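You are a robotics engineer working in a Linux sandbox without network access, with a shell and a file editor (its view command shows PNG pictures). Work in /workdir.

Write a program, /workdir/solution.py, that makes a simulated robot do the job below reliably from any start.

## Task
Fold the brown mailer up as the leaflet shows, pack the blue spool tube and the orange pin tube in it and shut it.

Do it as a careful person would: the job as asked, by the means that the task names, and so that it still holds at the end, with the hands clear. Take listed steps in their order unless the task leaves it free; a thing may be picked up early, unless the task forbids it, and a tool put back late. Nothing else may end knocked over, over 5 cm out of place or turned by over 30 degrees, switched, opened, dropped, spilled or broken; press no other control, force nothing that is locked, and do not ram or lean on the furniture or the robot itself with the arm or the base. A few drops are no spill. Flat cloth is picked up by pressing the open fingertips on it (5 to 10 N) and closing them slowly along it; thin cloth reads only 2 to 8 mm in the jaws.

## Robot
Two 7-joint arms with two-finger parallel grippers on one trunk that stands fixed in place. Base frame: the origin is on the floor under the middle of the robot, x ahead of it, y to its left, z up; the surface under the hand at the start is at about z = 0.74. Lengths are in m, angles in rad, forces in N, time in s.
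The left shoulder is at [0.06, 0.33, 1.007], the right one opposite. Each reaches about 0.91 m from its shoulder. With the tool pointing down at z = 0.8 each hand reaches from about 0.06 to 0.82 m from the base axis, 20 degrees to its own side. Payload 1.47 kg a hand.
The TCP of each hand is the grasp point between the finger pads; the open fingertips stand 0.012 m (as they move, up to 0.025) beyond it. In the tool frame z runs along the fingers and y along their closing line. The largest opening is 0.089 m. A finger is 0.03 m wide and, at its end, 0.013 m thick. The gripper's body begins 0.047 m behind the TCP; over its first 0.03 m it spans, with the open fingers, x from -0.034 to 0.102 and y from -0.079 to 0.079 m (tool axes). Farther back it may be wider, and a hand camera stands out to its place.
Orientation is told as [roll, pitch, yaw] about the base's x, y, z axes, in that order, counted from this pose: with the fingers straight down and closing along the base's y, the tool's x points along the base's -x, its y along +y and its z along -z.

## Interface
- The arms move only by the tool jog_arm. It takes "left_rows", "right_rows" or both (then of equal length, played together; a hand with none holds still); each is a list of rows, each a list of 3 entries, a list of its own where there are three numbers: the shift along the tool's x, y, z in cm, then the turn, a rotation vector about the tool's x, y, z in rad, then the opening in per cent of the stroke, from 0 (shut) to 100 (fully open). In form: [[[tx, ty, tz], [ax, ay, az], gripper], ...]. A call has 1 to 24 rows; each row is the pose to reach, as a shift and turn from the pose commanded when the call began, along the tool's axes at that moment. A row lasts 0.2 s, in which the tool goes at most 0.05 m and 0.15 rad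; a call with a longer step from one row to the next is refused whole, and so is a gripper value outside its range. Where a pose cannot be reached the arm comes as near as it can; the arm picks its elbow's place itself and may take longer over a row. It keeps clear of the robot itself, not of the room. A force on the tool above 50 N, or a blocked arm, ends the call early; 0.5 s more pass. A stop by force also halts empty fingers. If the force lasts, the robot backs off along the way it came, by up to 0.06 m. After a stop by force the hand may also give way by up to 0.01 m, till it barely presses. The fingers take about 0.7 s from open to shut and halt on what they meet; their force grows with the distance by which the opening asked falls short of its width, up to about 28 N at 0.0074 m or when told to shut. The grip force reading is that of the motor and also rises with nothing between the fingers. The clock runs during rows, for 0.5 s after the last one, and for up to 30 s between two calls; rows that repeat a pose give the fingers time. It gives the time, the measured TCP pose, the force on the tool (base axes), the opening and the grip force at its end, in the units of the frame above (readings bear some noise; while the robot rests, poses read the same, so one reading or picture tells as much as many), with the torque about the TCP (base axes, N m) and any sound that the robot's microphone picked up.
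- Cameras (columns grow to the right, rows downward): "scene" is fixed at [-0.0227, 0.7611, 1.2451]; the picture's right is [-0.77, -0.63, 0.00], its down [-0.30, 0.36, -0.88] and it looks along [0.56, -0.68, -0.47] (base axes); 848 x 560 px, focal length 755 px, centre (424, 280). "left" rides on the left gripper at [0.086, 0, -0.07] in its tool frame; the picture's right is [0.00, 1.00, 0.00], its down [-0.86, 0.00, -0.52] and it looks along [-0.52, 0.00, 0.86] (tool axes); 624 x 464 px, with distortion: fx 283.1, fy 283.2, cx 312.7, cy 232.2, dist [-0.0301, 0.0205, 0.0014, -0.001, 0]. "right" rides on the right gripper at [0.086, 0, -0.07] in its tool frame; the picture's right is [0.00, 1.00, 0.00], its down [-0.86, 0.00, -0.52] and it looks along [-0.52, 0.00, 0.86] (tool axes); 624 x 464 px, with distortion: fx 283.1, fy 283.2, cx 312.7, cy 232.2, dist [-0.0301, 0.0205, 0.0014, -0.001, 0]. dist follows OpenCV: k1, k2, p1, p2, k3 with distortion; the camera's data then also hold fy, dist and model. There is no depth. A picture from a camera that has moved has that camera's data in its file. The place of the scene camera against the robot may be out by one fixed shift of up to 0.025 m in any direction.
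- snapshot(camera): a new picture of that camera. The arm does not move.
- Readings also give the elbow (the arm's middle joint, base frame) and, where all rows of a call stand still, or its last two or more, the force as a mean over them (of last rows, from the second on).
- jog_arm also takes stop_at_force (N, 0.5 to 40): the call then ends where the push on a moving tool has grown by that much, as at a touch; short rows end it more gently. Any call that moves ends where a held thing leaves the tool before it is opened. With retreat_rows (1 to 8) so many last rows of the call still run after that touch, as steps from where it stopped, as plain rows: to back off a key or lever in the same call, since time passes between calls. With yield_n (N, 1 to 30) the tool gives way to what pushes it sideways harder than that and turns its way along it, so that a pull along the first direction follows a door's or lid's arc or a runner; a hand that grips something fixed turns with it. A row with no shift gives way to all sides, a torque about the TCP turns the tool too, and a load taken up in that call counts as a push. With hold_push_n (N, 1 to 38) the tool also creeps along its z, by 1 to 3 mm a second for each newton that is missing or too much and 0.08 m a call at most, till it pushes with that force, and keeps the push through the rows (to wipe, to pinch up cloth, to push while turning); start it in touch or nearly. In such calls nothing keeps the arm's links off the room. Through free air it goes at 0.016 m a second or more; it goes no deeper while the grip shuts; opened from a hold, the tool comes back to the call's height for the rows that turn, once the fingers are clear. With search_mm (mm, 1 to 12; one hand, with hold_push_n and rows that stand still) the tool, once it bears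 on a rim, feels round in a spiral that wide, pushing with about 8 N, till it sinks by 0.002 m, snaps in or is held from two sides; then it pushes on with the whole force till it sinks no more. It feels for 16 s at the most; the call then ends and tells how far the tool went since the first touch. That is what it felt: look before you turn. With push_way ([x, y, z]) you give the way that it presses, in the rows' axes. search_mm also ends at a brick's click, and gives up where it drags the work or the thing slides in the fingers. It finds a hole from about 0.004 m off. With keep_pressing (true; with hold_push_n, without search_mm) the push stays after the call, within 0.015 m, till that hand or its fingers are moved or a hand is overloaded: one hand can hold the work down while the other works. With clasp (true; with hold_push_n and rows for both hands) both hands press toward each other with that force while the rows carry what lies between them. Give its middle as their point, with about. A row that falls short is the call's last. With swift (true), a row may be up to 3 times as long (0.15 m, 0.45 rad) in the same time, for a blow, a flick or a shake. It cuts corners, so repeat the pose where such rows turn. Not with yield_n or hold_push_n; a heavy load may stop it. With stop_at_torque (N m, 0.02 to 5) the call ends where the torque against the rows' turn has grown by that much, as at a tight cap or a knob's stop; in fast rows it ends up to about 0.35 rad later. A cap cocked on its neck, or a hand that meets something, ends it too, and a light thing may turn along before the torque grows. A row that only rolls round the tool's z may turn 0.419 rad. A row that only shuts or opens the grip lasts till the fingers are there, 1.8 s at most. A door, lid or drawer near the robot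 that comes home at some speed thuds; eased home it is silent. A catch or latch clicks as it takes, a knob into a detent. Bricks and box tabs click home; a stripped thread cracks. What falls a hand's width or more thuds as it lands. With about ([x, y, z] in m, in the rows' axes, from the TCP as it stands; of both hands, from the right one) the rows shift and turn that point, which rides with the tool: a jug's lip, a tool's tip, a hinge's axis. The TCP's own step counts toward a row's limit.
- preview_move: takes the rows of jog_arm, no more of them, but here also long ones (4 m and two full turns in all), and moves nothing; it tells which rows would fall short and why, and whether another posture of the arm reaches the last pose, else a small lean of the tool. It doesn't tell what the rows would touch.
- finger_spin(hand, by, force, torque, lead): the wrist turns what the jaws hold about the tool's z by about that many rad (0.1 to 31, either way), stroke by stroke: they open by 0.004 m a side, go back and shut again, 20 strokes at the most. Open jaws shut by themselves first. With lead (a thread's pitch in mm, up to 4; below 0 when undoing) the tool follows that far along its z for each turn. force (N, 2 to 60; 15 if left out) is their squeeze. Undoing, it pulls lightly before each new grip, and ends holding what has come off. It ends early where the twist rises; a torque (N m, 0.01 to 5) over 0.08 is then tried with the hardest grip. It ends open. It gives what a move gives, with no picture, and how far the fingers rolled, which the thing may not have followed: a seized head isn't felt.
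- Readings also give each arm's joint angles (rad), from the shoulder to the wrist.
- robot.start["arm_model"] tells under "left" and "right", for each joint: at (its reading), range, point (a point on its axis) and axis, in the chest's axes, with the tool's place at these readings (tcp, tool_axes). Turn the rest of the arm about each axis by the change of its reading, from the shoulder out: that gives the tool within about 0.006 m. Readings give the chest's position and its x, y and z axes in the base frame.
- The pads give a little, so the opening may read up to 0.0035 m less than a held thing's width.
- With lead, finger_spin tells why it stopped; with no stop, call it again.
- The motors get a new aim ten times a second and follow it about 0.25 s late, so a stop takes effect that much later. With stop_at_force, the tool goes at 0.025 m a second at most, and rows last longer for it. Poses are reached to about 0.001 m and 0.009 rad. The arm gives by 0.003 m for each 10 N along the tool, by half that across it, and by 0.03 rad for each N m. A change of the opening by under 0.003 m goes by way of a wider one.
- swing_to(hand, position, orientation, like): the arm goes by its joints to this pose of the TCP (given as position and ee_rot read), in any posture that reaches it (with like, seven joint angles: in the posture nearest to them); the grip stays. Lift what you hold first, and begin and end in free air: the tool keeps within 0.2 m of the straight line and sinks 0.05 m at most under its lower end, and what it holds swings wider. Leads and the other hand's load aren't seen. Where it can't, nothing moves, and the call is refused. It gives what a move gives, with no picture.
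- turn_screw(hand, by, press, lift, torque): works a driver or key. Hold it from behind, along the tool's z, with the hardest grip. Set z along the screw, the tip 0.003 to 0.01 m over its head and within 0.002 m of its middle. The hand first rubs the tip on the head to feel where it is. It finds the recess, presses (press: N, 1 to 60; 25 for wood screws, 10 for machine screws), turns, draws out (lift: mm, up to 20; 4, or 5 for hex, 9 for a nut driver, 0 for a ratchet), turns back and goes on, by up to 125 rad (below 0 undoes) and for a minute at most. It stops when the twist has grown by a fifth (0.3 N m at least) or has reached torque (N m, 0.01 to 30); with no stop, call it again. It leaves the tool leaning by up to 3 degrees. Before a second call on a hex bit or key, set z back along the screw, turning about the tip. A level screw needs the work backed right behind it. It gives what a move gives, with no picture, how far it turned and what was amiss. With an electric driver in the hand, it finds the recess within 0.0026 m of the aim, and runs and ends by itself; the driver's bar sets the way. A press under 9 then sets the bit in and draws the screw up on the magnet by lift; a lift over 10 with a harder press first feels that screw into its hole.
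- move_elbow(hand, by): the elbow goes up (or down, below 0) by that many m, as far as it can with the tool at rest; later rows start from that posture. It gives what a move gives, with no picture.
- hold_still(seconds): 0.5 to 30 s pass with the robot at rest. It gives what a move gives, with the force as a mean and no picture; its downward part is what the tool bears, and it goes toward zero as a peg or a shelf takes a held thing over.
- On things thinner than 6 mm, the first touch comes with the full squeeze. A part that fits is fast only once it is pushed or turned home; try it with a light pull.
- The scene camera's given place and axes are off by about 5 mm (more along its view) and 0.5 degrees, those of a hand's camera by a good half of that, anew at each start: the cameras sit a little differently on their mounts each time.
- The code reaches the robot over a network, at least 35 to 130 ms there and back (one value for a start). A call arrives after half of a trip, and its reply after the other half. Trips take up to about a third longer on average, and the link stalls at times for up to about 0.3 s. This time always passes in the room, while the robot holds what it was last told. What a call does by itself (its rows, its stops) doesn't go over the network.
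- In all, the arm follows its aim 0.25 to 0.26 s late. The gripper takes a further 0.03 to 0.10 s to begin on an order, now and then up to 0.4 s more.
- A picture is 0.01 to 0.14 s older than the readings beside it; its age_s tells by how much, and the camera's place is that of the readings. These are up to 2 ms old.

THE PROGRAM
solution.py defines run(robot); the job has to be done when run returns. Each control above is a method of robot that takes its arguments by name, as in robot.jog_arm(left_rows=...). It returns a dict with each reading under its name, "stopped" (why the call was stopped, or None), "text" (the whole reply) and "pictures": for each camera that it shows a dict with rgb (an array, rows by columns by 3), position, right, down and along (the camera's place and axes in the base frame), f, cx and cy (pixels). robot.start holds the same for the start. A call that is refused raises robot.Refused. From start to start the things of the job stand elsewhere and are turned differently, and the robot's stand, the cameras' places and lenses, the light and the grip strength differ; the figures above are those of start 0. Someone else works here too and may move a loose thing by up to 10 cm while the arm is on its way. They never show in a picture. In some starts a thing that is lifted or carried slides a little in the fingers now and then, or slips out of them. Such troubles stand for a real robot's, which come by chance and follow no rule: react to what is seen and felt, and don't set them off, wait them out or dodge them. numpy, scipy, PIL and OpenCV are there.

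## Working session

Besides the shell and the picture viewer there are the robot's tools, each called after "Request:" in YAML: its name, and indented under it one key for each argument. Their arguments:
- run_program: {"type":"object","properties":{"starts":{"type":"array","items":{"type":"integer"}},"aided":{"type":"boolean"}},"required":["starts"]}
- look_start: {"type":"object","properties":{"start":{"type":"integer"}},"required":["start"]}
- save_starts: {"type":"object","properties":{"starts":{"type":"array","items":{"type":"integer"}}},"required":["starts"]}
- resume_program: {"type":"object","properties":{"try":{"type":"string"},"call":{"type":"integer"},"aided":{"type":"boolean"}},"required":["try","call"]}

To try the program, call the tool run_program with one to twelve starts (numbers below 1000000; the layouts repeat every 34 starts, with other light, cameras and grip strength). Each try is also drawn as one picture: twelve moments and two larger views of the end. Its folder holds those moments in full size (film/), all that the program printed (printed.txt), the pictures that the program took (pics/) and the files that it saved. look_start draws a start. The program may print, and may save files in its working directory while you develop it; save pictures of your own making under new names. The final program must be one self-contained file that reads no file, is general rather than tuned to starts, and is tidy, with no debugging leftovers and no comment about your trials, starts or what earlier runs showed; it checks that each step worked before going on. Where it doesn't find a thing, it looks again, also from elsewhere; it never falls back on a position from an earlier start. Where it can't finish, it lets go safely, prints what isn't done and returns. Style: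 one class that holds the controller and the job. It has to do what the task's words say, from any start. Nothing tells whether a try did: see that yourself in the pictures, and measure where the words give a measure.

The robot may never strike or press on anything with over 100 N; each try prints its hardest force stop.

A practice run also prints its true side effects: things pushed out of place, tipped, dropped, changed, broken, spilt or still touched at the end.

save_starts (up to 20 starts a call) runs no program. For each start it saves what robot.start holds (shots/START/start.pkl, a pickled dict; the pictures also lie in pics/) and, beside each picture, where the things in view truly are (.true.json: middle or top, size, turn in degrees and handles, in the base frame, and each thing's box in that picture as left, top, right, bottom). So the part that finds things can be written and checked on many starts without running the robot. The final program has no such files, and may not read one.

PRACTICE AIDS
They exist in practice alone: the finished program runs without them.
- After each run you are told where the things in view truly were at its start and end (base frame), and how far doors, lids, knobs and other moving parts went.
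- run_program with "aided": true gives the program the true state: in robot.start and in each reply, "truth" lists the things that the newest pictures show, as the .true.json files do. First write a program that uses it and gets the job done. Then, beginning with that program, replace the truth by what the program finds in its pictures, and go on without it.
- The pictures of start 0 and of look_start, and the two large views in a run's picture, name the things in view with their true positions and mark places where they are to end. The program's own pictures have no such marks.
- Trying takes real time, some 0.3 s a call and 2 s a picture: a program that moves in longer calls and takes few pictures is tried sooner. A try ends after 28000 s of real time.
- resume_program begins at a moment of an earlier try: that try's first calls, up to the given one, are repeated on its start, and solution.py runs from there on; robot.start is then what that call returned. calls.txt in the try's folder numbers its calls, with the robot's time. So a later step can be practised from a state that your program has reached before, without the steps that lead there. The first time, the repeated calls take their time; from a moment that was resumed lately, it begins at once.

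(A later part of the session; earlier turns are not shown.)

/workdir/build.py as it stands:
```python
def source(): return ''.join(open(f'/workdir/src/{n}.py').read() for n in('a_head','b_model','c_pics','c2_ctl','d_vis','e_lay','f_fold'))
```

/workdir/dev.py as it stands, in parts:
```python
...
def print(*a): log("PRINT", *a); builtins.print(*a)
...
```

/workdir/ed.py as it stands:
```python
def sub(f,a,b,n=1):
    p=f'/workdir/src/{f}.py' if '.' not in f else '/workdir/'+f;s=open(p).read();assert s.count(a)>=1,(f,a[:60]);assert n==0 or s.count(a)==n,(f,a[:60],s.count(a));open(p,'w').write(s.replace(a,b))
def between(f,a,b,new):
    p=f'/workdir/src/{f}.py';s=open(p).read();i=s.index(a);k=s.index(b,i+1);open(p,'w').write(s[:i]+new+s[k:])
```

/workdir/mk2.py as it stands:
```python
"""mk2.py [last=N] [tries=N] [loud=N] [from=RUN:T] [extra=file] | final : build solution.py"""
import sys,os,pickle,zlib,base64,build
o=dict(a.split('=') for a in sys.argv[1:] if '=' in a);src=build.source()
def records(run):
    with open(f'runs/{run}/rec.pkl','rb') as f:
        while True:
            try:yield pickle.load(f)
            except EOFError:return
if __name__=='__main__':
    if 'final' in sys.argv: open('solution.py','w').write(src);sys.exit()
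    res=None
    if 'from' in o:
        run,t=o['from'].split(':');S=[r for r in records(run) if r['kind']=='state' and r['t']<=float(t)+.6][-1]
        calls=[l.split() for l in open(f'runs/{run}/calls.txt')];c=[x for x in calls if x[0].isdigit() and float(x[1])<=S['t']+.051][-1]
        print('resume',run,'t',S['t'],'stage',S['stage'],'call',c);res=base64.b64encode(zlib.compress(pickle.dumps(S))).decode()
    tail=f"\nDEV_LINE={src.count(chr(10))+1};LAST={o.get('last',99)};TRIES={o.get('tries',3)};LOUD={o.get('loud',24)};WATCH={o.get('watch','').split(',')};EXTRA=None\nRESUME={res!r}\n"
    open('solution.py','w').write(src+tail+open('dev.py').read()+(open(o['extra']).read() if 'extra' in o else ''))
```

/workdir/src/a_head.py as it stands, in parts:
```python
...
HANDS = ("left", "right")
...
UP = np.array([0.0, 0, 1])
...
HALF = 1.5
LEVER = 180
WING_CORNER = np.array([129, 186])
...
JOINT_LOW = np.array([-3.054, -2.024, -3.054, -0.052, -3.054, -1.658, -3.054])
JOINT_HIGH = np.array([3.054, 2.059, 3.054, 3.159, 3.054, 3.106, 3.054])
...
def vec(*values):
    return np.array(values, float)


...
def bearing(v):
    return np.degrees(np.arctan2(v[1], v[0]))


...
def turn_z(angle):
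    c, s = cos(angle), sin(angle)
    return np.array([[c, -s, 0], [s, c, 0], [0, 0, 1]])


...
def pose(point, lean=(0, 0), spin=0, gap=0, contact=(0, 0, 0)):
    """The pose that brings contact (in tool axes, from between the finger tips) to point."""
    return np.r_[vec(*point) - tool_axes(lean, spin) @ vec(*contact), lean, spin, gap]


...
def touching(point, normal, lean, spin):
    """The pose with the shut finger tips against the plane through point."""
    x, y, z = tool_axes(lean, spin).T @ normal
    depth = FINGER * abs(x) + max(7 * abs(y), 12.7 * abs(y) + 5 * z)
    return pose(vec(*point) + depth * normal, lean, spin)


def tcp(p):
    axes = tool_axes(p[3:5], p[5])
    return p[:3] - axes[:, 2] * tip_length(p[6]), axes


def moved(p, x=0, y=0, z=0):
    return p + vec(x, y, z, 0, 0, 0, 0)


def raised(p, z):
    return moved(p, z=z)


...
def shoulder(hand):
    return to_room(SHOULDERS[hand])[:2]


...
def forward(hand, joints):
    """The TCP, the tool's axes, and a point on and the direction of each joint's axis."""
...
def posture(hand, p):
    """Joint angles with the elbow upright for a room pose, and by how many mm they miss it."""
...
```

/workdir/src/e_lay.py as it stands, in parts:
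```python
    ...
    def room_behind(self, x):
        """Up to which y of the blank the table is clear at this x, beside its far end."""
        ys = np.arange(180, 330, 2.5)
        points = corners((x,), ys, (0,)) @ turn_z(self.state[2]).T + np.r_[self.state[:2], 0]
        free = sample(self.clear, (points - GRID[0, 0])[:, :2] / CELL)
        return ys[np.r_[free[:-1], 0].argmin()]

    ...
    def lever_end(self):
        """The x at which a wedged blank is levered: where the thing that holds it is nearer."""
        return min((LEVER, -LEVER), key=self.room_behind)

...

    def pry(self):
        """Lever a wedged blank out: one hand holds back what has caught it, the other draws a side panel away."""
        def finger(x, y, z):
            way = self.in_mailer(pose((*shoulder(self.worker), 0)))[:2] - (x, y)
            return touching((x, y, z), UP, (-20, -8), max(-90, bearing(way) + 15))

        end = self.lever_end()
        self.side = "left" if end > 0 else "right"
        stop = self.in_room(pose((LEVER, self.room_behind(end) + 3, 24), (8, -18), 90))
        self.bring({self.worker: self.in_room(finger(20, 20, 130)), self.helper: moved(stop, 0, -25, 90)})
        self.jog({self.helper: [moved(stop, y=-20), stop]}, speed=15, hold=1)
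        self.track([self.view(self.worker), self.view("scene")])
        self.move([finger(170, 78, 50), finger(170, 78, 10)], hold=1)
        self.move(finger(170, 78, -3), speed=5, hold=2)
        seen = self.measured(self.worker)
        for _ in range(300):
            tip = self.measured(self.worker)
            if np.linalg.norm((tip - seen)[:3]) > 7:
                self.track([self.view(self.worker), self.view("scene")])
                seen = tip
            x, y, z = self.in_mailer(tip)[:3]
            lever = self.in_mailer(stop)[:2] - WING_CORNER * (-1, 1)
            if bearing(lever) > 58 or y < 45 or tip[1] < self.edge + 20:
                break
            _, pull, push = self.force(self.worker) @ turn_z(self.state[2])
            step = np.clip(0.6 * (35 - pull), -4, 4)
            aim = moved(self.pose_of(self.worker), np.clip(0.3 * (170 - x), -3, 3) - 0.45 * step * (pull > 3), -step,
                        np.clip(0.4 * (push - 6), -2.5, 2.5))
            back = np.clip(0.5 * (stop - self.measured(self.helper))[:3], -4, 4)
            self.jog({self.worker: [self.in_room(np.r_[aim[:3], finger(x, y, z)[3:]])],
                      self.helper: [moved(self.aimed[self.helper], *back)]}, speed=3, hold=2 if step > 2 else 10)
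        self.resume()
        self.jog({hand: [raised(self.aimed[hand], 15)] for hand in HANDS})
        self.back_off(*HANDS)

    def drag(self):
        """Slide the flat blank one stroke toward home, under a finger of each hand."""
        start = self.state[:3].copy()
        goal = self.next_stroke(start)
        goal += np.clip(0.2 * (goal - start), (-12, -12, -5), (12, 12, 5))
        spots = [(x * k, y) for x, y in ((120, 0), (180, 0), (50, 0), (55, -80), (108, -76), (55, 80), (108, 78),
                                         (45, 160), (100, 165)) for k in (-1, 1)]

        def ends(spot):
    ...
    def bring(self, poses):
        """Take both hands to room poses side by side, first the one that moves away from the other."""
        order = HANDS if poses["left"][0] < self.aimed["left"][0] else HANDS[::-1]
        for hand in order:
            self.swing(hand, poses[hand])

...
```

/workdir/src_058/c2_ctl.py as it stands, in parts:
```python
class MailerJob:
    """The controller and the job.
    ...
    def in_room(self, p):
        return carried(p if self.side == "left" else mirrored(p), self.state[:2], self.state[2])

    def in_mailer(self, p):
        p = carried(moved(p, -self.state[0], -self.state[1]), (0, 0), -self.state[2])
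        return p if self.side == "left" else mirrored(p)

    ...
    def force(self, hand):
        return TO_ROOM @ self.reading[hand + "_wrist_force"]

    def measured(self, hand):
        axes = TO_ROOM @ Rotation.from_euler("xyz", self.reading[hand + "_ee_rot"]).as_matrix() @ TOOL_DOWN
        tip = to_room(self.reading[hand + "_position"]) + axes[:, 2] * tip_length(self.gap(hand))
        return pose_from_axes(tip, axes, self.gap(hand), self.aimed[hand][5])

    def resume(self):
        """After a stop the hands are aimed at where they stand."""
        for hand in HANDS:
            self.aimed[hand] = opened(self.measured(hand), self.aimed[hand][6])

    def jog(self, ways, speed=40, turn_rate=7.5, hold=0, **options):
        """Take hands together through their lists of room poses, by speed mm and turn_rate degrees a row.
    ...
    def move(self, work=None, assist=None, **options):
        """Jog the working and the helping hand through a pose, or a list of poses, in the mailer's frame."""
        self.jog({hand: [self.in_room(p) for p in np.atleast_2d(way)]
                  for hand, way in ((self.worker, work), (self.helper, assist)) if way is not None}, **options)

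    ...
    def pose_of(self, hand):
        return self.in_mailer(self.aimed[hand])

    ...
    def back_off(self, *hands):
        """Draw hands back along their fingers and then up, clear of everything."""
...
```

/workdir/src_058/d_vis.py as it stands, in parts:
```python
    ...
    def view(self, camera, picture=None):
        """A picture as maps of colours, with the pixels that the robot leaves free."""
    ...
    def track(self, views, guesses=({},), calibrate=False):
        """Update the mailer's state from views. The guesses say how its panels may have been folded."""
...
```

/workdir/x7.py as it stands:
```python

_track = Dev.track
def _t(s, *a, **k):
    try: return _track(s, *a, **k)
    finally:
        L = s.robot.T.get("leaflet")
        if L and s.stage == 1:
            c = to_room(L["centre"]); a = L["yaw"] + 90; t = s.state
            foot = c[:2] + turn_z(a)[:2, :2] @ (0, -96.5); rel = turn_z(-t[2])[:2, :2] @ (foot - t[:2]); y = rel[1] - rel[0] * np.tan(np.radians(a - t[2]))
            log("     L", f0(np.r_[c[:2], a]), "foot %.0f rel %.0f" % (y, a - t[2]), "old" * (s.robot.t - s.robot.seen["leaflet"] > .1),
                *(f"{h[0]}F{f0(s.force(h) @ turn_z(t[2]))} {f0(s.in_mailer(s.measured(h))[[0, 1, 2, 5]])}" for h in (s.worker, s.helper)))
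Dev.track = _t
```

```bash
cd /workdir; sed -i 's/bearing(lever) > 58/bearing(lever) > 55/' src/e_lay.py; cat > t29.py <<'E'
import build,geo
exec(build.source())
np.set_printoptions(precision=1,suppress=True,linewidth=200)
def segd(a,b,c,d):
    u=np.linspace(0,1,12)[:,None];return np.linalg.norm((a+(b-a)*u)[:,None]-(c+(d-c)*u)[None],axis=2).min()
for st,foot in (((-100,461,-5),210),((29,492,2),240),((-167,484,-25),277),((-140,490,-11),210)):
    j=MailerJob.__new__(MailerJob);j.side='left';j.state=np.r_[st,np.zeros(16)]
    stop=j.in_room(pose((180,foot+3,24),(8,-18),90));piv=vec(-129,186,0)
    for th in (0,15,30,50):
        j.state[:3]=np.r_[st[:2],st[2]-th]+(turn_z(st[2])-turn_z(st[2]-th))@piv
        way=j.in_mailer(pose((*shoulder('left'),0)))[:2]-(170,62 if th else 78)
        f=j.in_room(touching((170,62 if th else 78,0),UP,(-20,-8),max(-90,bearing(way)+15)))
        ql,el=posture('left',f);qr,er=posture('right',stop);A,B=forward('left',ql)[2],forward('right',qr)[2]
        print(st,th,f[[0,1,5]],'q7 %.2f e %.0f %.0f'%(ql[6],el,er),'hh',geo.hh((*tcp(f),0),(*tcp(stop),0))[0].round(),'arms %.3f'%min(segd(A[i],A[k],B[a],B[b]) for i,k in((3,4),(5,6)) for a,b in((3,4),(5,6))),'lever',bearing(j.in_mailer(stop)[:2]-piv[:2]).round())
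E
python3 t29.py; python3 mk2.py last=1 extra=x7.py loud=45
```

```text
(-100, 461, -5) 0 [ 76.2 523.9 -95. ] q7 -3.05 e 2 0 hh 18.0 arms 0.139 lever 5.0
(-100, 461, -5) 15 [  26.3  438.7 -110. ] q7 -3.05 e 39 0 hh 91.0 arms 0.217 lever 20.0
(-100, 461, -5) 30 [ -38.5  384.5 -116.9] q7 -3.05 e 39 0 hh 159.0 arms 0.289 lever 35.0
(-100, 461, -5) 50 [-142.4  341.5 -108.7] q7 -3.05 e 178 0 hh 206.0 arms 0.381 lever 55.0
(29, 492, 2) 0 [196.2 575.9 -88. ] q7 -2.55 e 0 0 hh 29.0 arms 0.137 lever 10.0
(29, 492, 2) 15 [ 157.   485.3 -103. ] q7 -3.01 e 0 0 hh 119.0 arms 0.202 lever 25.0
(29, 492, 2) 30 [  99.4  423.5 -118. ] q7 -3.05 e 36 0 hh 198.0 arms 0.266 lever 40.0
(29, 492, 2) 50 [   1.5  368.2 -122.1] q7 -3.05 e 64 0 hh 278.0 arms 0.356 lever 60.0
(-167, 484, -25) 0 [  20.   482.8 -114.6] q7 -3.05 e 44 0 hh 60.0 arms 0.197 lever 17.0
(-167, 484, -25) 15 [ -56.   419.9 -112.3] q7 -3.05 e 69 0 hh 132.0 arms 0.282 lever 32.0
(-167, 484, -25) 30 [-135.4  391.  -105.5] q7 -3.05 e 134 0 hh 177.0 arms 0.351 lever 47.0
(-167, 484, -25) 50 [-247.7  386.2  -89.2] q7 -3.05 e 68 0 hh 218.0 arms 0.433 lever 67.0
(-140, 490, -11) 0 [  41.8  534.1 -101. ] q7 -3.05 e 23 0 hh 18.0 arms 0.142 lever 5.0
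(-140, 490, -11) 15 [ -16.8  454.7 -113.4] q7 -3.05 e 46 0 hh 89.0 arms 0.225 lever 20.0
(-140, 490, -11) 30 [ -86.8  407.5 -110. ] q7 -3.05 e 102 0 hh 140.0 arms 0.297 lever 35.0
(-140, 490, -11) 50 [-194.6  375.6  -98.2] q7 -3.05 e 126 0 hh 176.0 arms 0.386 lever 55.0
```

```bash
cd /workdir; cat > t29.py <<'E'
import build,geo
exec(build.source())
np.set_printoptions(precision=1,suppress=True,linewidth=200)
def segd(a,b,c,d):
    u=np.linspace(0,1,12)[:,None];return np.linalg.norm((a+(b-a)*u)[:,None]-(c+(d-c)*u)[None],axis=2).min()
for hl,hx,pl,ps,px in (((-25,-10),165,(15,-15),90,185),((-30,-12),160,(18,-12),80,185),((-25,-10),165,(10,-3),245,185)):
  print(hl,hx,pl,ps,px)
  for st,foot in (((-100,461,-5),210),((29,492,2),240),((-167,484,-25),277),((-140,490,-11),210)):
    j=MailerJob.__new__(MailerJob);j.side='left';j.state=np.r_[st,np.zeros(16)]
    stop=j.in_room(pose((px,foot+3,24),pl,ps));piv=vec(-129,186,0);out=[]
    for th in (0,15,30,50):
        j.state[:3]=np.r_[st[:2],st[2]-th]+(turn_z(st[2])-turn_z(st[2]-th))@piv
        f=j.in_room(touching((hx,62 if th else 78,0),UP,hl,90))
        ql,el=posture('left',f);qr,er=posture('right',stop);A,B=forward('left',ql)[2],forward('right',qr)[2]
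        out.append('e %.0f %.0f m%.2f'%(el,er,min(np.minimum(q-JOINT_LOW,JOINT_HIGH-q).min() for q in (ql,qr)))+' hh %.0f'%geo.hh((*tcp(f),0),(*tcp(stop),0))[0]+' a %.3f'%min(segd(A[i],A[k],B[a],B[b]) for i,k in((3,4),(5,6)) for a,b in((3,4),(5,6))))
    print('  ',st,' | '.join(out))
E
python3 t29.py
```

```text
(-25, -10) 165 (15, -15) 90 185
   (-100, 461, -5) e 0 0 m1.20 hh 12 a 0.178 | e 0 0 m0.92 hh 68 a 0.249 | e 0 0 m0.72 hh 121 a 0.316 | e 0 0 m0.57 hh 190 a 0.405
   (29, 492, 2) e 0 0 m1.18 hh 27 a 0.181 | e 0 0 m1.28 hh 81 a 0.244 | e 0 0 m1.07 hh 139 a 0.305 | e 0 0 m0.82 hh 203 a 0.391
   (-167, 484, -25) e 0 0 m1.06 hh 48 a 0.233 | e 0 0 m0.83 hh 105 a 0.314 | e 0 0 m0.74 hh 165 a 0.381 | e 0 0 m0.79 hh 220 a 0.461
   (-140, 490, -11) e 0 0 m1.19 hh 12 a 0.183 | e 0 0 m0.91 hh 68 a 0.259 | e 0 0 m0.75 hh 121 a 0.328 | e 0 0 m0.69 hh 190 a 0.416
(-30, -12) 160 (18, -12) 80 185
   (-100, 461, -5) e 0 0 m1.18 hh 29 a 0.209 | e 0 0 m0.91 hh 81 a 0.279 | e 0 0 m0.72 hh 147 a 0.343 | e 0 0 m0.62 hh 210 a 0.427
   (29, 492, 2) e 0 0 m1.20 hh 49 a 0.216 | e 0 0 m1.25 hh 99 a 0.278 | e 0 0 m1.06 hh 162 a 0.336 | e 0 0 m0.83 hh 223 a 0.417
   (-167, 484, -25) e 0 0 m1.05 hh 58 a 0.260 | e 0 0 m0.85 hh 131 a 0.337 | e 0 0 m0.79 hh 186 a 0.401 | e 0 0 m0.89 hh 244 a 0.479
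   (-140, 490, -11) e 0 0 m1.17 hh 29 a 0.213 | e 0 0 m0.91 hh 81 a 0.286 | e 0 0 m0.78 hh 147 a 0.352 | e 0 0 m0.76 hh 210 a 0.435
(-25, -10) 165 (10, -3) 245 185
   (-100, 461, -5) e 0 0 m0.61 hh 12 a 0.198 | e 0 0 m0.61 hh 40 a 0.275 | e 0 0 m0.61 hh 100 a 0.341 | e 0 0 m0.57 hh 176 a 0.425
   (29, 492, 2) e 0 0 m0.33 hh 12 a 0.210 | e 0 0 m0.33 hh 62 a 0.263 | e 0 0 m0.33 hh 122 a 0.319 | e 0 0 m0.33 hh 195 a 0.400
   (-167, 484, -25) e 0 0 m0.98 hh 21 a 0.254 | e 0 0 m0.83 hh 91 a 0.335 | e 0 0 m0.74 hh 149 a 0.400 | e 0 0 m0.79 hh 222 a 0.477
   (-140, 490, -11) e 0 0 m0.76 hh 12 a 0.200 | e 0 0 m0.76 hh 40 a 0.279 | e 0 0 m0.75 hh 100 a 0.346 | e 0 0 m0.69 hh 176 a 0.429
```

```bash
cd /workdir; cat > /tmp/e1.py <<'E'
from ed import *
between('e_lay','    def pry(self):','    def drag(self):','''    def pry(self):
        """Lever a wedged blank out: one hand holds back what has caught it, the other draws a side panel away."""
        end = self.lever_end()
        self.side = "left" if end > 0 else "right"
        finger = touching((166, 78, 0), UP, (-30, -12), 90)
        stop = self.in_room(pose((LEVER, self.room_behind(end) + 3, 24), (18, -12), 80))
        self.bring({self.worker: self.in_room(moved(finger, -70, -10, 110)), self.helper: moved(stop, 0, -20, 90)})
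        self.jog({self.helper: [moved(stop, y=-20), stop]}, speed=15, hold=1)
        self.track([self.view(self.worker), self.view("scene")])
        self.move([moved(finger, -20, 0, 40), raised(finger, 10)], hold=1)
        self.move(raised(finger, -3), speed=5, hold=2)
        seen = self.measured(self.worker)
        for _ in range(300):
            tip = self.measured(self.worker)
            if np.linalg.norm((tip - seen)[:3]) > 7:
                self.track([self.view(self.worker), self.view("scene")])
                seen = tip
            x, y = self.in_mailer(tip)[:2]
            if bearing(self.in_mailer(stop)[:2] - WING_CORNER * (-1, 1)) > 55 or y < 45 or tip[1] < self.edge + 20:
                break
            _, pull, push = self.force(self.worker) @ turn_z(self.state[2])
            step = np.clip(0.6 * (35 - pull), -4, 4)
            shift = (np.clip(0.3 * (finger[0] - x), -3, 3) - 0.45 * step * (pull > 3), -step,
                     np.clip(0.4 * (push - 6), -2.5, 2.5))
            back = np.clip(0.5 * (stop - self.measured(self.helper))[:3], -4, 4)
            self.jog({self.worker: [self.in_room(np.r_[self.pose_of(self.worker)[:3] + shift, finger[3:]])],
                      self.helper: [moved(self.aimed[self.helper], *back)]}, speed=3, hold=2 if step > 2 else 10)
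        self.resume()
        self.jog({hand: [raised(self.aimed[hand], 15)] for hand in HANDS})
        self.back_off(*HANDS)

''')
sub('a_head','LEVER = 180','LEVER = 185')
E
PYTHONPATH=. python3 /tmp/e1.py; python3 mk2.py last=1 extra=x7.py loud=45
```

```text
(no output)
```

Request:
run_program:
  starts: [0,14,22,29]
  aided: true

```text
start 0: the program ran to its end; ended at 508 s after 412 calls; force stops 0; side effects: none; picture: runs/059_start0/film.png
truly, at the start (base frame, m): brown mailer middle [0.44, 0.126, 0.742], turned -102.0 degrees; blue spool tube middle [0.382, 0.394, 0.753], turned 134.0 degrees; brown mailer inside top [0.444, 0.125, 0.743], turned -102.0 degrees; orange pin tube middle [0.481, -0.125, 0.753], turned 177.0 degrees; brown mailer left inner wall middle [0.478, 0.305, 0.742], turned to 0.1 degrees (shut 90.0, open 0.0); brown mailer left wall top middle [0.471, 0.273, 0.742], turned to -0.2 degrees (shut 90.0, open 0.0); brown mailer right inner wall middle [0.403, -0.053, 0.742], turned to 0.1 degrees (shut 90.0, open 0.0); brown mailer left outer wall middle [0.464, 0.241, 0.742], turned to -0.4 degrees (shut 90.0, open 0.0); brown mailer right wall top middle [0.409, -0.022, 0.742], turned to 0.1 degrees (shut 90.0, open 0.0); brown mailer right back ear middle [0.496, 0.004, 0.742], turned to 0.8 degrees (shut 90.0, open 0.0); brown mailer right outer wall middle [0.416, 0.01, 0.741], turned to 0.4 degrees (shut 90.0, open 0.0); brown mailer left front ear middle [0.384, 0.247, 0.742], turned to -0.0 degrees (shut 90.0, open 0.0); brown mailer left back ear middle [0.54, 0.215, 0.742], turned to -0.0 degrees (shut 90.0, open 0.0); brown mailer right lid wing middle [0.577, -0.004, 0.742], turned to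 0.5 degrees (shut 90.0, open 0.0); brown mailer right front ear middle [0.34, 0.037, 0.742], turned to 0.6 degrees (shut 90.0, open 0.0); brown mailer back wall middle [0.52, 0.109, 0.742], turned to -0.0 degrees (shut 90.0, open 0.0)
truly, at the end (base frame, m): brown mailer middle [0.519, 0.237, 0.742], turned -104.0 degrees; blue spool tube middle [0.63, 0.605, 0.753], turned -180.0 degrees; brown mailer inside top [0.523, 0.236, 0.743], turned -104.0 degrees; orange pin tube middle [0.66, -0.24, 0.753], turned 180.0 degrees; brown mailer front wall middle [0.441, 0.258, 0.742], turned to 0.3 degrees (shut 90.0, open 0.0); brown mailer left outer wall middle [0.548, 0.352, 0.742], turned to -0.2 degrees (shut 90.0, open 0.0); brown mailer back wall middle [0.598, 0.217, 0.742], turned to 0.1 degrees (shut 90.0, open 0.0); brown mailer left front ear middle [0.469, 0.361, 0.742], turned to 0.1 degrees (shut 90.0, open 0.0); brown mailer right inner wall middle [0.473, 0.06, 0.742], turned to 0.2 degrees (shut 90.0, open 0.0); brown mailer left back ear middle [0.623, 0.322, 0.742], turned to 0.0 degrees (shut 90.0, open 0.0); brown mailer left wall top middle [0.556, 0.384, 0.742], turned to -0.0 degrees (shut 90.0, open 0.0); brown mailer right wall top middle [0.481, 0.091, 0.741], turned to -0.0 degrees (shut 90.0, open 0.0); brown mailer right outer wall middle [0.489, 0.123, 0.741], turned to 0.2 degrees (shut 90.0, open 0.0); brown mailer left inner wall middle [0.564, 0.414, 0.742], turned to 0.3 degrees (shut 90.0, open 0.0); brown mailer right front ear middle [0.415, 0.153, 0.742], turned to 0.6 degrees (shut 90.0, open 0.0); brown mailer right back ear middle [0.569, 0.114, 0.742], turned to 0.8 degrees (shut 90.0, open 0.0)
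truly, parts that move: brown mailer left inner wall turns from 90 (shut) to 0 (open) degrees: 0.1 at the start, -0.1 to 0.3 on the way, 0.3 at the end; brown mailer left wall top turns from 90 (shut) to 0 (open) degrees: -0.2 at the start, -0.3 to 0.1 on the way, -0 at the end; brown mailer right inner wall turns from 90 (shut) to 0 (open) degrees: 0.1 at the start, -2.4 to 0.7 on the way, 0.2 at the end; brown mailer left outer wall turns from 90 (shut) to 0 (open) degrees: -0.4 at the start, -0.7 to 0.2 on the way, -0.2 at the end; brown mailer right wall top turns from 90 (shut) to 0 (open) degrees: 0.1 at the start, -2 to 0.2 on the way, -0 at the end; brown mailer right back ear turns from 90 (shut) to 0 (open) degrees: 0.8 at the start, 0.7 to 1.4 on the way, 0.8 at the end; brown mailer right outer wall turns from 90 (shut) to 0 (open) degrees: 0.4 at the start, -0.1 to 2.9 on the way, 0.2 at the end; brown mailer left front ear turns from 90 (shut) to 0 (open) degrees: -0 at the start, -0 to 0.1 on the way, 0.1 at the end
Stopped: there is no room to put the blue spool tube aside. Not done: lay out the blank.

start 14: the program ran to its end; ended at 359 s after 297 calls; force stops 0; side effects: none; picture: runs/059_start14/film.png
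truly, at the start (base frame, m): brown mailer middle [0.492, -0.027, 0.742], turned -88.0 degrees; blue spool tube middle [0.482, 0.264, 0.753], turned 66.0 degrees; brown mailer inside top [0.496, -0.027, 0.744], turned -88.0 degrees; orange pin tube middle [0.416, -0.441, 0.753], turned 117.0 degrees; brown mailer left inner wall middle [0.485, 0.155, 0.742], turned to 0.1 degrees (shut 90.0, open 0.0); brown mailer left wall top middle [0.487, 0.123, 0.742], turned to 0.1 degrees (shut 90.0, open 0.0); brown mailer left front ear middle [0.409, 0.077, 0.742], turned to 1.2 degrees (shut 90.0, open 0.0); brown mailer left outer wall middle [0.488, 0.09, 0.742], turned to 0.8 degrees (shut 90.0, open 0.0); brown mailer left back ear middle [0.568, 0.083, 0.742], turned to 0.6 degrees (shut 90.0, open 0.0); brown mailer front wall middle [0.412, -0.031, 0.742], turned to -0.0 degrees (shut 90.0, open 0.0); brown mailer left lid wing middle [0.649, 0.077, 0.742], turned to 0.6 degrees (shut 90.0, open 0.0); brown mailer back wall middle [0.574, -0.024, 0.742], turned to -0.0 degrees (shut 90.0, open 0.0); brown mailer right front ear middle [0.417, -0.138, 0.743], turned to -0.0 degrees (shut 90.0, open 0.0); brown mailer right inner wall middle [0.5, -0.21, 0.744], turned to -0.0 degrees (shut 90.0, open 0.0); brown mailer right wall top middle [0.498, -0.178, 0.743], turned to -0.1 degrees (shut 90.0, open 0.0); brown mailer right outer wall middle [0.497, -0.145, 0.743], turned to -0.4 degrees (shut 90.0, open 0.0)
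truly, at the end (base frame, m): brown mailer middle [0.403, 0.042, 0.742], turned -93.0 degrees; blue spool tube middle [0.479, 0.425, 0.753], turned 180.0 degrees; brown mailer inside top [0.407, 0.042, 0.743], turned -93.0 degrees; orange pin tube middle [0.416, -0.441, 0.753], turned 117.0 degrees; brown mailer right outer wall middle [0.396, -0.076, 0.742], turned to -0.9 degrees (shut 90.0, open 0.0); brown mailer left outer wall middle [0.41, 0.16, 0.741], turned to 0.3 degrees (shut 90.0, open 0.0); brown mailer right wall top middle [0.394, -0.109, 0.742], turned to 0.5 degrees (shut 90.0, open 0.0); brown mailer left wall top middle [0.412, 0.193, 0.742], turned to 0.5 degrees (shut 90.0, open 0.0); brown mailer right inner wall middle [0.392, -0.14, 0.742], turned to 0.5 degrees (shut 90.0, open 0.0); brown mailer left front ear middle [0.33, 0.154, 0.742], turned to 0.9 degrees (shut 90.0, open 0.0); brown mailer left inner wall middle [0.414, 0.225, 0.742], turned to 0.2 degrees (shut 90.0, open 0.0); brown mailer right front ear middle [0.317, -0.06, 0.743], turned to -0.0 degrees (shut 90.0, open 0.0); brown mailer right back ear middle [0.476, -0.07, 0.743], turned to 0.0 degrees (shut 90.0, open 0.0); brown mailer left back ear middle [0.489, 0.144, 0.742], turned to 0.7 degrees (shut 90.0, open 0.0); brown mailer front wall middle [0.323, 0.047, 0.742], turned to 0.6 degrees (shut 90.0, open 0.0); brown mailer back wall middle [0.484, 0.037, 0.742], turned to 0.0 degrees (shut 90.0, open 0.0)
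truly, parts that move: brown mailer left inner wall turns from 90 (shut) to 0 (open) degrees: 0.1 at the start, 0.1 to 0.5 on the way, 0.2 at the end; brown mailer left wall top turns from 90 (shut) to 0 (open) degrees: 0.1 at the start, -0.4 to 0.6 on the way, 0.5 at the end; brown mailer left front ear turns from 90 (shut) to 0 (open) degrees: 1.2 at the start, 0.9 to 1.2 on the way, 0.9 at the end; brown mailer left outer wall turns from 90 (shut) to 0 (open) degrees: 0.8 at the start, -0 to 0.8 on the way, 0.3 at the end; brown mailer left back ear turns from 90 (shut) to 0 (open) degrees: 0.6 at the start, 0.5 to 0.7 on the way, 0.7 at the end; brown mailer front wall turns from 90 (shut) to 0 (open) degrees: -0 at the start, -0 to 1.3 on the way, 0.6 at the end; brown mailer left lid wing turns from 90 (shut) to 0 (open) degrees: 0.6 at the start, 0 to 0.6 on the way, 0 at the end; brown mailer back wall turns from 90 (shut) to 0 (open) degrees: -0 at the start, -0.2 to 0.4 on the way, 0 at the end
Stopped: the blank does not slide into place. Not done: lay out the blank.

start 22: the program ran to its end; ended at 545 s after 459 calls; force stops 0; side effects: sample box left inner is still touched; picture: runs/059_start22/film.png
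truly, at the start (base frame, m): brown mailer middle [0.474, 0.183, 0.742], turned -119.0 degrees; blue spool tube middle [0.413, 0.409, 0.753], turned -59.0 degrees; brown mailer inside top [0.477, 0.181, 0.744], turned -119.0 degrees; orange pin tube middle [0.483, -0.335, 0.753], turned -20.0 degrees; brown mailer right back ear middle [0.491, 0.051, 0.742], turned to 0.9 degrees (shut 90.0, open 0.0); brown mailer right lid wing middle [0.566, 0.019, 0.742], turned to 0.6 degrees (shut 90.0, open 0.0); brown mailer right inner wall middle [0.385, 0.023, 0.742], turned to 0.1 degrees (shut 90.0, open 0.0); brown mailer right wall top middle [0.4, 0.051, 0.742], turned to 0.1 degrees (shut 90.0, open 0.0); brown mailer right outer wall middle [0.416, 0.08, 0.742], turned to 0.7 degrees (shut 90.0, open 0.0); brown mailer back wall middle [0.545, 0.144, 0.742], turned to -0.0 degrees (shut 90.0, open 0.0); brown mailer lid middle [0.614, 0.105, 0.743], turned to 0.2 degrees (shut 90.0, open 0.0); brown mailer right front ear middle [0.352, 0.128, 0.742], turned to 0.8 degrees (shut 90.0, open 0.0); brown mailer tuck flap middle [0.68, 0.069, 0.744], turned to 1.7 degrees (shut 90.0, open 0.0); brown mailer front wall middle [0.403, 0.222, 0.742], turned to -0.0 degrees (shut 90.0, open 0.0); leaflet middle [0.782, 0.045, 0.873], turned -101.0 degrees; brown mailer left front ear middle [0.456, 0.316, 0.743], turned to -0.0 degrees (shut 90.0, open 0.0)
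truly, at the end (base frame, m): brown mailer middle [0.305, -0.099, 0.742], turned -59.0 degrees; blue spool tube middle [0.478, 0.444, 0.753], turned 0.0 degrees; brown mailer inside top [0.309, -0.097, 0.743], turned -59.0 degrees; orange pin tube middle [0.497, -0.365, 0.753], turned 0.0 degrees; leaflet middle [0.593, 0.016, 0.873], turned -59.0 degrees; brown mailer right back ear middle [0.429, -0.15, 0.742], turned to 0.8 degrees (shut 90.0, open 0.0); brown mailer right lid wing middle [0.494, -0.1, 0.743], turned to 0.9 degrees (shut 90.0, open 0.0); brown mailer tuck flap middle [0.507, 0.024, 0.744], turned to 0.2 degrees (shut 90.0, open 0.0); brown mailer left lid wing middle [0.391, 0.068, 0.743], turned to 0.6 degrees (shut 90.0, open 0.0); brown mailer right wall top middle [0.384, -0.228, 0.742], turned to 0.0 degrees (shut 90.0, open 0.0); brown mailer right inner wall middle [0.401, -0.255, 0.742], turned to -0.0 degrees (shut 90.0, open 0.0); brown mailer right outer wall middle [0.367, -0.2, 0.742], turned to 0.1 degrees (shut 90.0, open 0.0); brown mailer lid middle [0.442, -0.016, 0.743], turned to 0.8 degrees (shut 90.0, open 0.0); brown mailer back wall middle [0.375, -0.057, 0.742], turned to 0.1 degrees (shut 90.0, open 0.0); brown mailer left back ear middle [0.317, 0.034, 0.742], turned to 0.4 degrees (shut 90.0, open 0.0); brown mailer right front ear middle [0.294, -0.233, 0.742], turned to 0.2 degrees (shut 90.0, open 0.0)
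truly, parts that move: brown mailer right back ear turns from 90 (shut) to 0 (open) degrees: 0.9 at the start, 0.5 to 1.2 on the way, 0.8 at the end; brown mailer right lid wing turns from 90 (shut) to 0 (open) degrees: 0.6 at the start, 0.6 to 1.2 on the way, 0.9 at the end; brown mailer right inner wall turns from 90 (shut) to 0 (open) degrees: 0.1 at the start, -1.9 to 1.1 on the way, -0 at the end; brown mailer right wall top turns from 90 (shut) to 0 (open) degrees: 0.1 at the start, -2 to 0.4 on the way, 0 at the end; brown mailer right outer wall turns from 90 (shut) to 0 (open) degrees: 0.7 at the start, -0.6 to 3 on the way, 0.1 at the end; brown mailer back wall turns from 90 (shut) to 0 (open) degrees: -0 at the start, -2.8 to 0.3 on the way, 0.1 at the end; brown mailer lid turns from 90 (shut) to 0 (open) degrees: 0.2 at the start, -0.4 to 1 on the way, 0.8 at the end; brown mailer right front ear turns from 90 (shut) to 0 (open) degrees: 0.8 at the start, 0.2 to 1 on the way, 0.2 at the end
Stopped: no flat blank is to be seen. Not done: lay out the blank.

start 29: the program ran to its end; ended at 114 s after 81 calls; force stops 0; side effects: none; picture: runs/059_start29/film.png
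truly, at the start (base frame, m): brown mailer middle [0.626, 0.236, 0.742], turned -102.0 degrees; blue spool tube middle [0.531, 0.398, 0.753], turned -97.0 degrees; brown mailer inside top [0.63, 0.236, 0.743], turned -102.0 degrees; orange pin tube middle [0.65, -0.179, 0.753], turned -54.0 degrees; brown mailer front wall middle [0.547, 0.253, 0.742], turned to -0.0 degrees (shut 90.0, open 0.0); brown mailer left front ear middle [0.57, 0.358, 0.742], turned to 0.5 degrees (shut 90.0, open 0.0); brown mailer right front ear middle [0.526, 0.147, 0.742], turned to 0.1 degrees (shut 90.0, open 0.0); brown mailer left outer wall middle [0.65, 0.352, 0.742], turned to 0.1 degrees (shut 90.0, open 0.0); brown mailer left wall top middle [0.656, 0.384, 0.742], turned to 0.2 degrees (shut 90.0, open 0.0); brown mailer right inner wall middle [0.589, 0.057, 0.742], turned to 0.1 degrees (shut 90.0, open 0.0); brown mailer right outer wall middle [0.602, 0.121, 0.742], turned to -0.1 degrees (shut 90.0, open 0.0); brown mailer left inner wall middle [0.663, 0.415, 0.742], turned to 0.2 degrees (shut 90.0, open 0.0); brown mailer right wall top middle [0.595, 0.089, 0.742], turned to 0.1 degrees (shut 90.0, open 0.0); brown mailer back wall middle [0.705, 0.22, 0.742], turned to -0.0 degrees (shut 90.0, open 0.0); brown mailer left back ear middle [0.725, 0.325, 0.742], turned to 0.1 degrees (shut 90.0, open 0.0); brown mailer right back ear middle [0.682, 0.115, 0.742], turned to 0.1 degrees (shut 90.0, open 0.0)
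truly, at the end (base frame, m): brown mailer middle [0.49, 0.038, 0.742], turned -90.0 degrees; blue spool tube middle [0.58, 0.51, 0.753], turned 0.0 degrees; brown mailer inside top [0.494, 0.038, 0.743], turned -90.0 degrees; orange pin tube middle [0.696, -0.175, 0.753], turned 180.0 degrees; brown mailer left inner wall middle [0.49, 0.221, 0.742], turned to 0.2 degrees (shut 90.0, open 0.0); brown mailer right inner wall middle [0.49, -0.145, 0.742], turned to 0.1 degrees (shut 90.0, open 0.0); brown mailer right wall top middle [0.49, -0.113, 0.742], turned to 0.3 degrees (shut 90.0, open 0.0); brown mailer left wall top middle [0.49, 0.189, 0.742], turned to 0.6 degrees (shut 90.0, open 0.0); brown mailer right outer wall middle [0.49, -0.08, 0.742], turned to -0.0 degrees (shut 90.0, open 0.0); brown mailer left outer wall middle [0.49, 0.156, 0.742], turned to 0.0 degrees (shut 90.0, open 0.0); brown mailer right back ear middle [0.569, -0.069, 0.742], turned to 0.0 degrees (shut 90.0, open 0.0); brown mailer right front ear middle [0.41, -0.069, 0.742], turned to 0.1 degrees (shut 90.0, open 0.0); brown mailer left back ear middle [0.57, 0.145, 0.742], turned to 0.1 degrees (shut 90.0, open 0.0); brown mailer left front ear middle [0.411, 0.146, 0.742], turned to 0.5 degrees (shut 90.0, open 0.0); brown mailer right lid wing middle [0.65, -0.061, 0.742], turned to 0.1 degrees (shut 90.0, open 0.0); brown mailer left lid wing middle [0.651, 0.136, 0.742], turned to 0.1 degrees (shut 90.0, open 0.0)
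truly, parts that move: brown mailer front wall turns from 90 (shut) to 0 (open) degrees: -0 at the start, -0 to 0.1 on the way, 0.1 at the end; brown mailer left front ear turns from 90 (shut) to 0 (open) degrees: 0.5 at the start, 0.5 to 0.5 on the way, 0.5 at the end; brown mailer right front ear turns from 90 (shut) to 0 (open) degrees: 0.1 at the start, 0.1 to 0.1 on the way, 0.1 at the end; brown mailer left outer wall turns from 90 (shut) to 0 (open) degrees: 0.1 at the start, 0 to 0.1 on the way, 0 at the end; brown mailer left wall top turns from 90 (shut) to 0 (open) degrees: 0.2 at the start, -0.2 to 0.6 on the way, 0.6 at the end; brown mailer right inner wall turns from 90 (shut) to 0 (open) degrees: 0.1 at the start, 0.1 to 0.1 on the way, 0.1 at the end; brown mailer right outer wall turns from 90 (shut) to 0 (open) degrees: -0.1 at the start, -0.1 to 0 on the way, -0 at the end; brown mailer left inner wall turns from 90 (shut) to 0 (open) degrees: 0.2 at the start, 0.1 to 0.2 on the way, 0.2 at the end
The mailer is folded, packed and shut.
```

```bash
cd /workdir; cat > pl.sh <<'E'
# pry log condensed: pl.sh run nlines
awk '/^  track/{t=$2" "$3" "$4" "$5" "$6" "$7" "$8" "$9; if(p)print p; p="T "t; next} /^     L/{print p, $0; p=""; next} /tube/{next} {if(p)print p; p=""; print}' runs/$1/log.txt | sed -f f.sed | sed 's/  */ /g; s/\.[0-9]\([ )]\)/\1/g' | cut -c1-175 | head -${2:-60}
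E
sh pl.sh 059_start0 62
```

```text
== 0 find the things t=0 real=0
 survey 20 (-124 453 -11) err(0 -1 0) sh0.93
 edge 297 sides [-660. 485.] home [-40. 375 0. ] mounts (-0 1 -0 0 -0 0) (-0 0 -1 -0 0 0) (-14 -0 6 0 0 0)
== 1 lay out the blank t=20 real=33
> park l 20
> park l 44
> lay_out l 63
T 71 (-92 465 -3) err(0 -1 -0) sh0.88 L (-34 770 -3) foot 210 rel 0 lF(-0 0 0) (74 39 116 82) rF(-0 -1 2) (191 209 24 71)
T 80 (-91 466 -3) err(0 -1 -0) sh0.84 L (-34 771 -3) foot 211 rel 0 lF(0 3 7) (164 69 7 90) rF(-0 -0 -0) (188 206 24 71)
T 84 (-93 464 -3) err(0 -0 0) sh0.84 L (-34 769 -3) foot 211 rel 1 lF(1 4 7) (163 65 7 91) rF(-0 -0 1) (189 211 25 72)
T 88 (-98 461 -5) err(1 -1 -0) sh0.85 L (-35 768 -3) foot 213 rel 2 lF(0 5 7) (165 66 7 92) rF(0 -1 2) (189 218 24 73)
T 92 (-104 458 -6) err(0 -1 0) sh0.84 L (-36 768 -3) foot 217 rel 3 lF(2 6 5) (166 66 7 91) rF(1 -4 4) (188 227 24 75)
T 95 (-111 455 -8) err(1 -1 -0) sh0.84 L (-36 767 -2) foot 219 rel 6 lF(2 6 5) (168 66 7 92) rF(0 -4 4) (188 236 24 77)
T 99 (-118 454 -10) err(0 -0 -0) tilt1 L (-37 767 -2) foot 221 rel 8 lF(1 7 5) (170 65 7 92) rF(-1 -4 3) (187 245 24 78)
T 103 (-128 454 -12) err(0 -0 -0) tilt1 L (-39 767 -3) foot 223 rel 9 lF(0 6 6) (171 65 7 92) rF(-3 -5 3) (187 252 24 81)
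T 106 (-135 455 -13) err(0 -1 0) tilt1 L (-39 768 -3) foot 224 rel 11 lF(2 9 4) (173 65 7 92) rF(-2 -6 6) (188 258 25 82)
T 110 (-149 459 -16) err(0 -0 0) tilt1 L (-40 771 -4) foot 228 rel 13 lF(-1 6 6) (176 64 7 93) rF(-2 -6 6) (187 270 24 85)
T 114 (-159 462 -19) err(0 -0 -0) tilt1 L (-41 773 -4) foot 229 rel 15 lF(2 5 9) (179 65 7 92) rF(-1 -2 1) (188 277 23 88)
T 117 (-167 465 -20) err(0 -0 0) tilt1 L (-42 775 -5) foot 231 rel 16 lF(3 8 4) (180 64 7 92) rF(0 -6 7) (189 283 24 89)
T 121 (-179 470 -23) err(0 -0 -0) tilt1 L (-42 778 -6) foot 234 rel 18 lF(2 5 7) (182 64 7 93) rF(-1 -3 2) (189 292 23 92)
T 123 (-189 466 -21) err(0 -0 -0) tilt1 L (-46 774 -5) foot 232 rel 17 lF(1 5 9) (185 62 8 88) rF(0 -3 2) (207 292 24 90)
T 127 (-194 467 -22) err(0 -0 -0) tilt1 L (-48 775 -5) foot 233 rel 17 lF(1 5 10) (180 56 8 91) rF(0 -7 6) (206 296 24 91)
T 130 (-194 469 -22) err(0 -1 -0) tilt1 L (-49 777 -5) foot 233 rel 17 lF(0 1 11) (177 49 8 90) rF(4 -7 9) (207 295 24 91)
 survey 159 (-164 472 -13) err(0 -1 0) sh0.93
 edge 297 sides [-670. 485.] home [-40. 375 0. ] mounts (-0 1 -0 0 -0 -0) (-0 0 -1 -0 0 0) (-15 0 6 0 0 0)
T 159 (-162 472 -13) err(-0 -1 -0) sh0.93 L (-49 777 -5) foot 219 rel 8 old lF(-0 1 0) (-106 -17 220 103) rF(0 -1 0) (186 52 219 103)
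> lay_out l 159
> park l 159
T 190 (-133 480 -5) err(-0 -2 -0) sh0.88 L (-53 782 -5) foot 211 rel 0 lF(0 0 1) (74 43 117 82) rF(0 -0 2) (187 209 23 72)
T 199 (-131 481 -5) err(0 -1 -0) sh0.83 L (-53 783 -5) foot 210 rel 0 lF(-1 3 5) (164 68 7 90) rF(-0 -1 -1) (187 208 24 72)
T 202 (-134 479 -5) err(0 -1 0) sh0.83 L (-54 781 -5) foot 211 rel 1 lF(1 4 6) (165 65 7 91) rF(0 -1 1) (186 212 26 73)
T 206 (-140 476 -7) err(0 -1 0) sh0.84 L (-54 781 -5) foot 214 rel 3 lF(-1 4 6) (166 66 7 92) rF(-1 -1 2) (187 221 24 75)
T 209 (-146 474 -9) err(0 -0 -0) sh0.84 L (-54 780 -5) foot 217 rel 4 lF(0 5 5) (167 66 7 92) rF(-0 -4 4) (187 230 24 76)
T 213 (-153 473 -10) err(0 -1 0) sh0.85 L (-55 780 -4) foot 218 rel 7 lF(2 7 6) (168 65 7 92) rF(-1 -3 3) (186 238 24 78)
T 216 (-161 471 -12) err(0 -1 -0) sh0.85 L (-57 780 -4) foot 221 rel 9 lF(2 6 7) (171 66 7 92) rF(-1 -4 3) (186 246 24 80)
T 220 (-171 473 -14) err(0 -0 0) tilt1 L (-59 781 -5) foot 223 rel 10 lF(1 6 7) (172 65 7 92) rF(-2 -5 4) (185 253 24 82)
T 224 (-179 475 -16) err(0 -0 -0) tilt1 L (-59 782 -5) foot 224 rel 12 lF(4 11 3) (174 64 7 92) rF(-2 -9 7) (186 259 24 84)
T 227 (-192 479 -19) err(0 -0 -0) tilt1 L (-59 785 -6) foot 228 rel 14 lF(2 6 9) (177 64 7 93) rF(-1 -6 4) (185 270 24 87)
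T 231 (-206 485 -23) err(-0 -0 0) tilt1 L (-59 788 -7) foot 231 rel 16 lF(2 7 4) (178 64 7 93) rF(-1 -6 5) (187 282 23 90)
T 235 (-221 488 -24) err(1 -0 -0) tilt1 L (-63 790 -7) foot 233 rel 18 lF(0 6 6) (182 64 7 92) rF(0 -5 4) (192 289 24 92)
T 239 (-228 492 -25) err(-0 -0 -0) tilt1 L (-65 791 -8) foot 233 rel 18 lF(1 2 5) (181 57 8 91) rF(-1 -6 6) (194 293 24 93)
T 243 (-217 496 -21) err(-0 -0 -0) tilt1 L (-69 794 -9) foot 226 rel 13 lF(0 2 4) (169 28 9 86) rF(-0 -4 4) (206 271 24 89)
 survey 270 (-187 497 -13) err(-0 -0 -0) sh0.92
 edge 297 sides [-675. 485.] home [-40. 375 0. ] mounts (-1 1 -0 0 0 0) (-0 0 -1 -0 0 0) (-14 -2 6 0 0 0)
T 270 (-185 497 -12) err(-0 -1 0) sh0.92 L (-69 794 -9) foot 215 rel 4 old lF(-0 -0 0) (-82 -21 220 103) rF(0 -1 -0) (210 45 221 103)
> lay_out l 270
> park l 270
T 300 (-166 502 -8) err(-0 -1 -0) sh0.88 L (-70 799 -8) foot 211 rel 0 lF(0 0 0) (82 53 116 86) rF(-1 -1 1) (184 207 24 76)
T 309 (-165 503 -8) err(-0 -0 -0) sh0.84 L (-70 800 -8) foot 211 rel 0 lF(-0 3 6) (164 69 7 90) rF(1 -0 0) (183 206 23 76)
T 313 (-164 499 -8) err(0 -0 -0) sh0.83 L (-70 796 -8) foot 211 rel 0 lF(0 5 4) (161 65 7 90) rF(1 -1 2) (183 209 25 76)
T 318 (-169 493 -9) err(0 -0 0) sh0.84 L (-71 794 -7) foot 214 rel 3 lF(0 5 6) (162 66 7 92) rF(-1 -1 2) (180 222 24 77)
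T 322 (-173 489 -11) err(0 -0 -0) sh0.85 L (-71 793 -6) foot 217 rel 5 lF(0 6 5) (163 65 7 91) rF(-1 -4 3) (180 230 24 79)
T 327 (-183 486 -13) err(0 -1 -0) tilt1 L (-73 792 -6) foot 221 rel 7 lF(1 9 2) (168 65 7 92) rF(-0 -7 6) (178 242 24 81)
T 331 (-192 487 -15) err(0 -0 -0) tilt1 L (-74 792 -6) foot 222 rel 9 lF(3 9 5) (170 65 7 92) rF(-2 -7 6) (178 248 24 83)
T 335 (-201 489 -17) err(0 -0 -0) tilt1 L (-75 793 -6) foot 223 rel 12 lF(1 10 6) (173 64 7 92) rF(-1 -9 6) (178 256 24 85)
T 338 (-212 493 -20) err(0 0 -0) tilt1 L (-76 796 -7) foot 227 rel 13 lF(1 6 8) (176 64 7 93) rF(-2 -4 3) (178 266 25 88)
T 342 (-225 497 -22) err(0 0 -0) tilt1 L (-77 798 -8) foot 229 rel 15 lF(3 9 5) (179 64 7 93) rF(-2 -6 6) (179 274 24 90)
T 346 (-235 498 -24) err(0 0 -0) tilt1 L (-79 799 -8) foot 232 rel 16 lF(2 6 9) (178 64 7 92) rF(0 -3 1) (184 284 22 92)
T 350 (-242 501 -24) err(0 0 -0) tilt1 L (-84 801 -8) foot 232 rel 17 lF(1 3 7) (176 55 9 91) rF(0 -3 3) (187 286 22 92)
T 354 (-245 500 -24) err(0 0 -0) tilt1 L (-88 800 -8) foot 232 rel 17 lF(2 4 6) (173 49 8 90) rF(1 -3 2) (190 286 24 92)
T 358 (-249 499 -24) err(0 0 -0) tilt1 L (-92 800 -8) foot 233 rel 17 lF(2 3 7) (169 43 8 90) rF(-0 -2 2) (193 288 24 92)
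 survey 386 (-221 497 -16) err(-0 -1 -0) sh0.93
```

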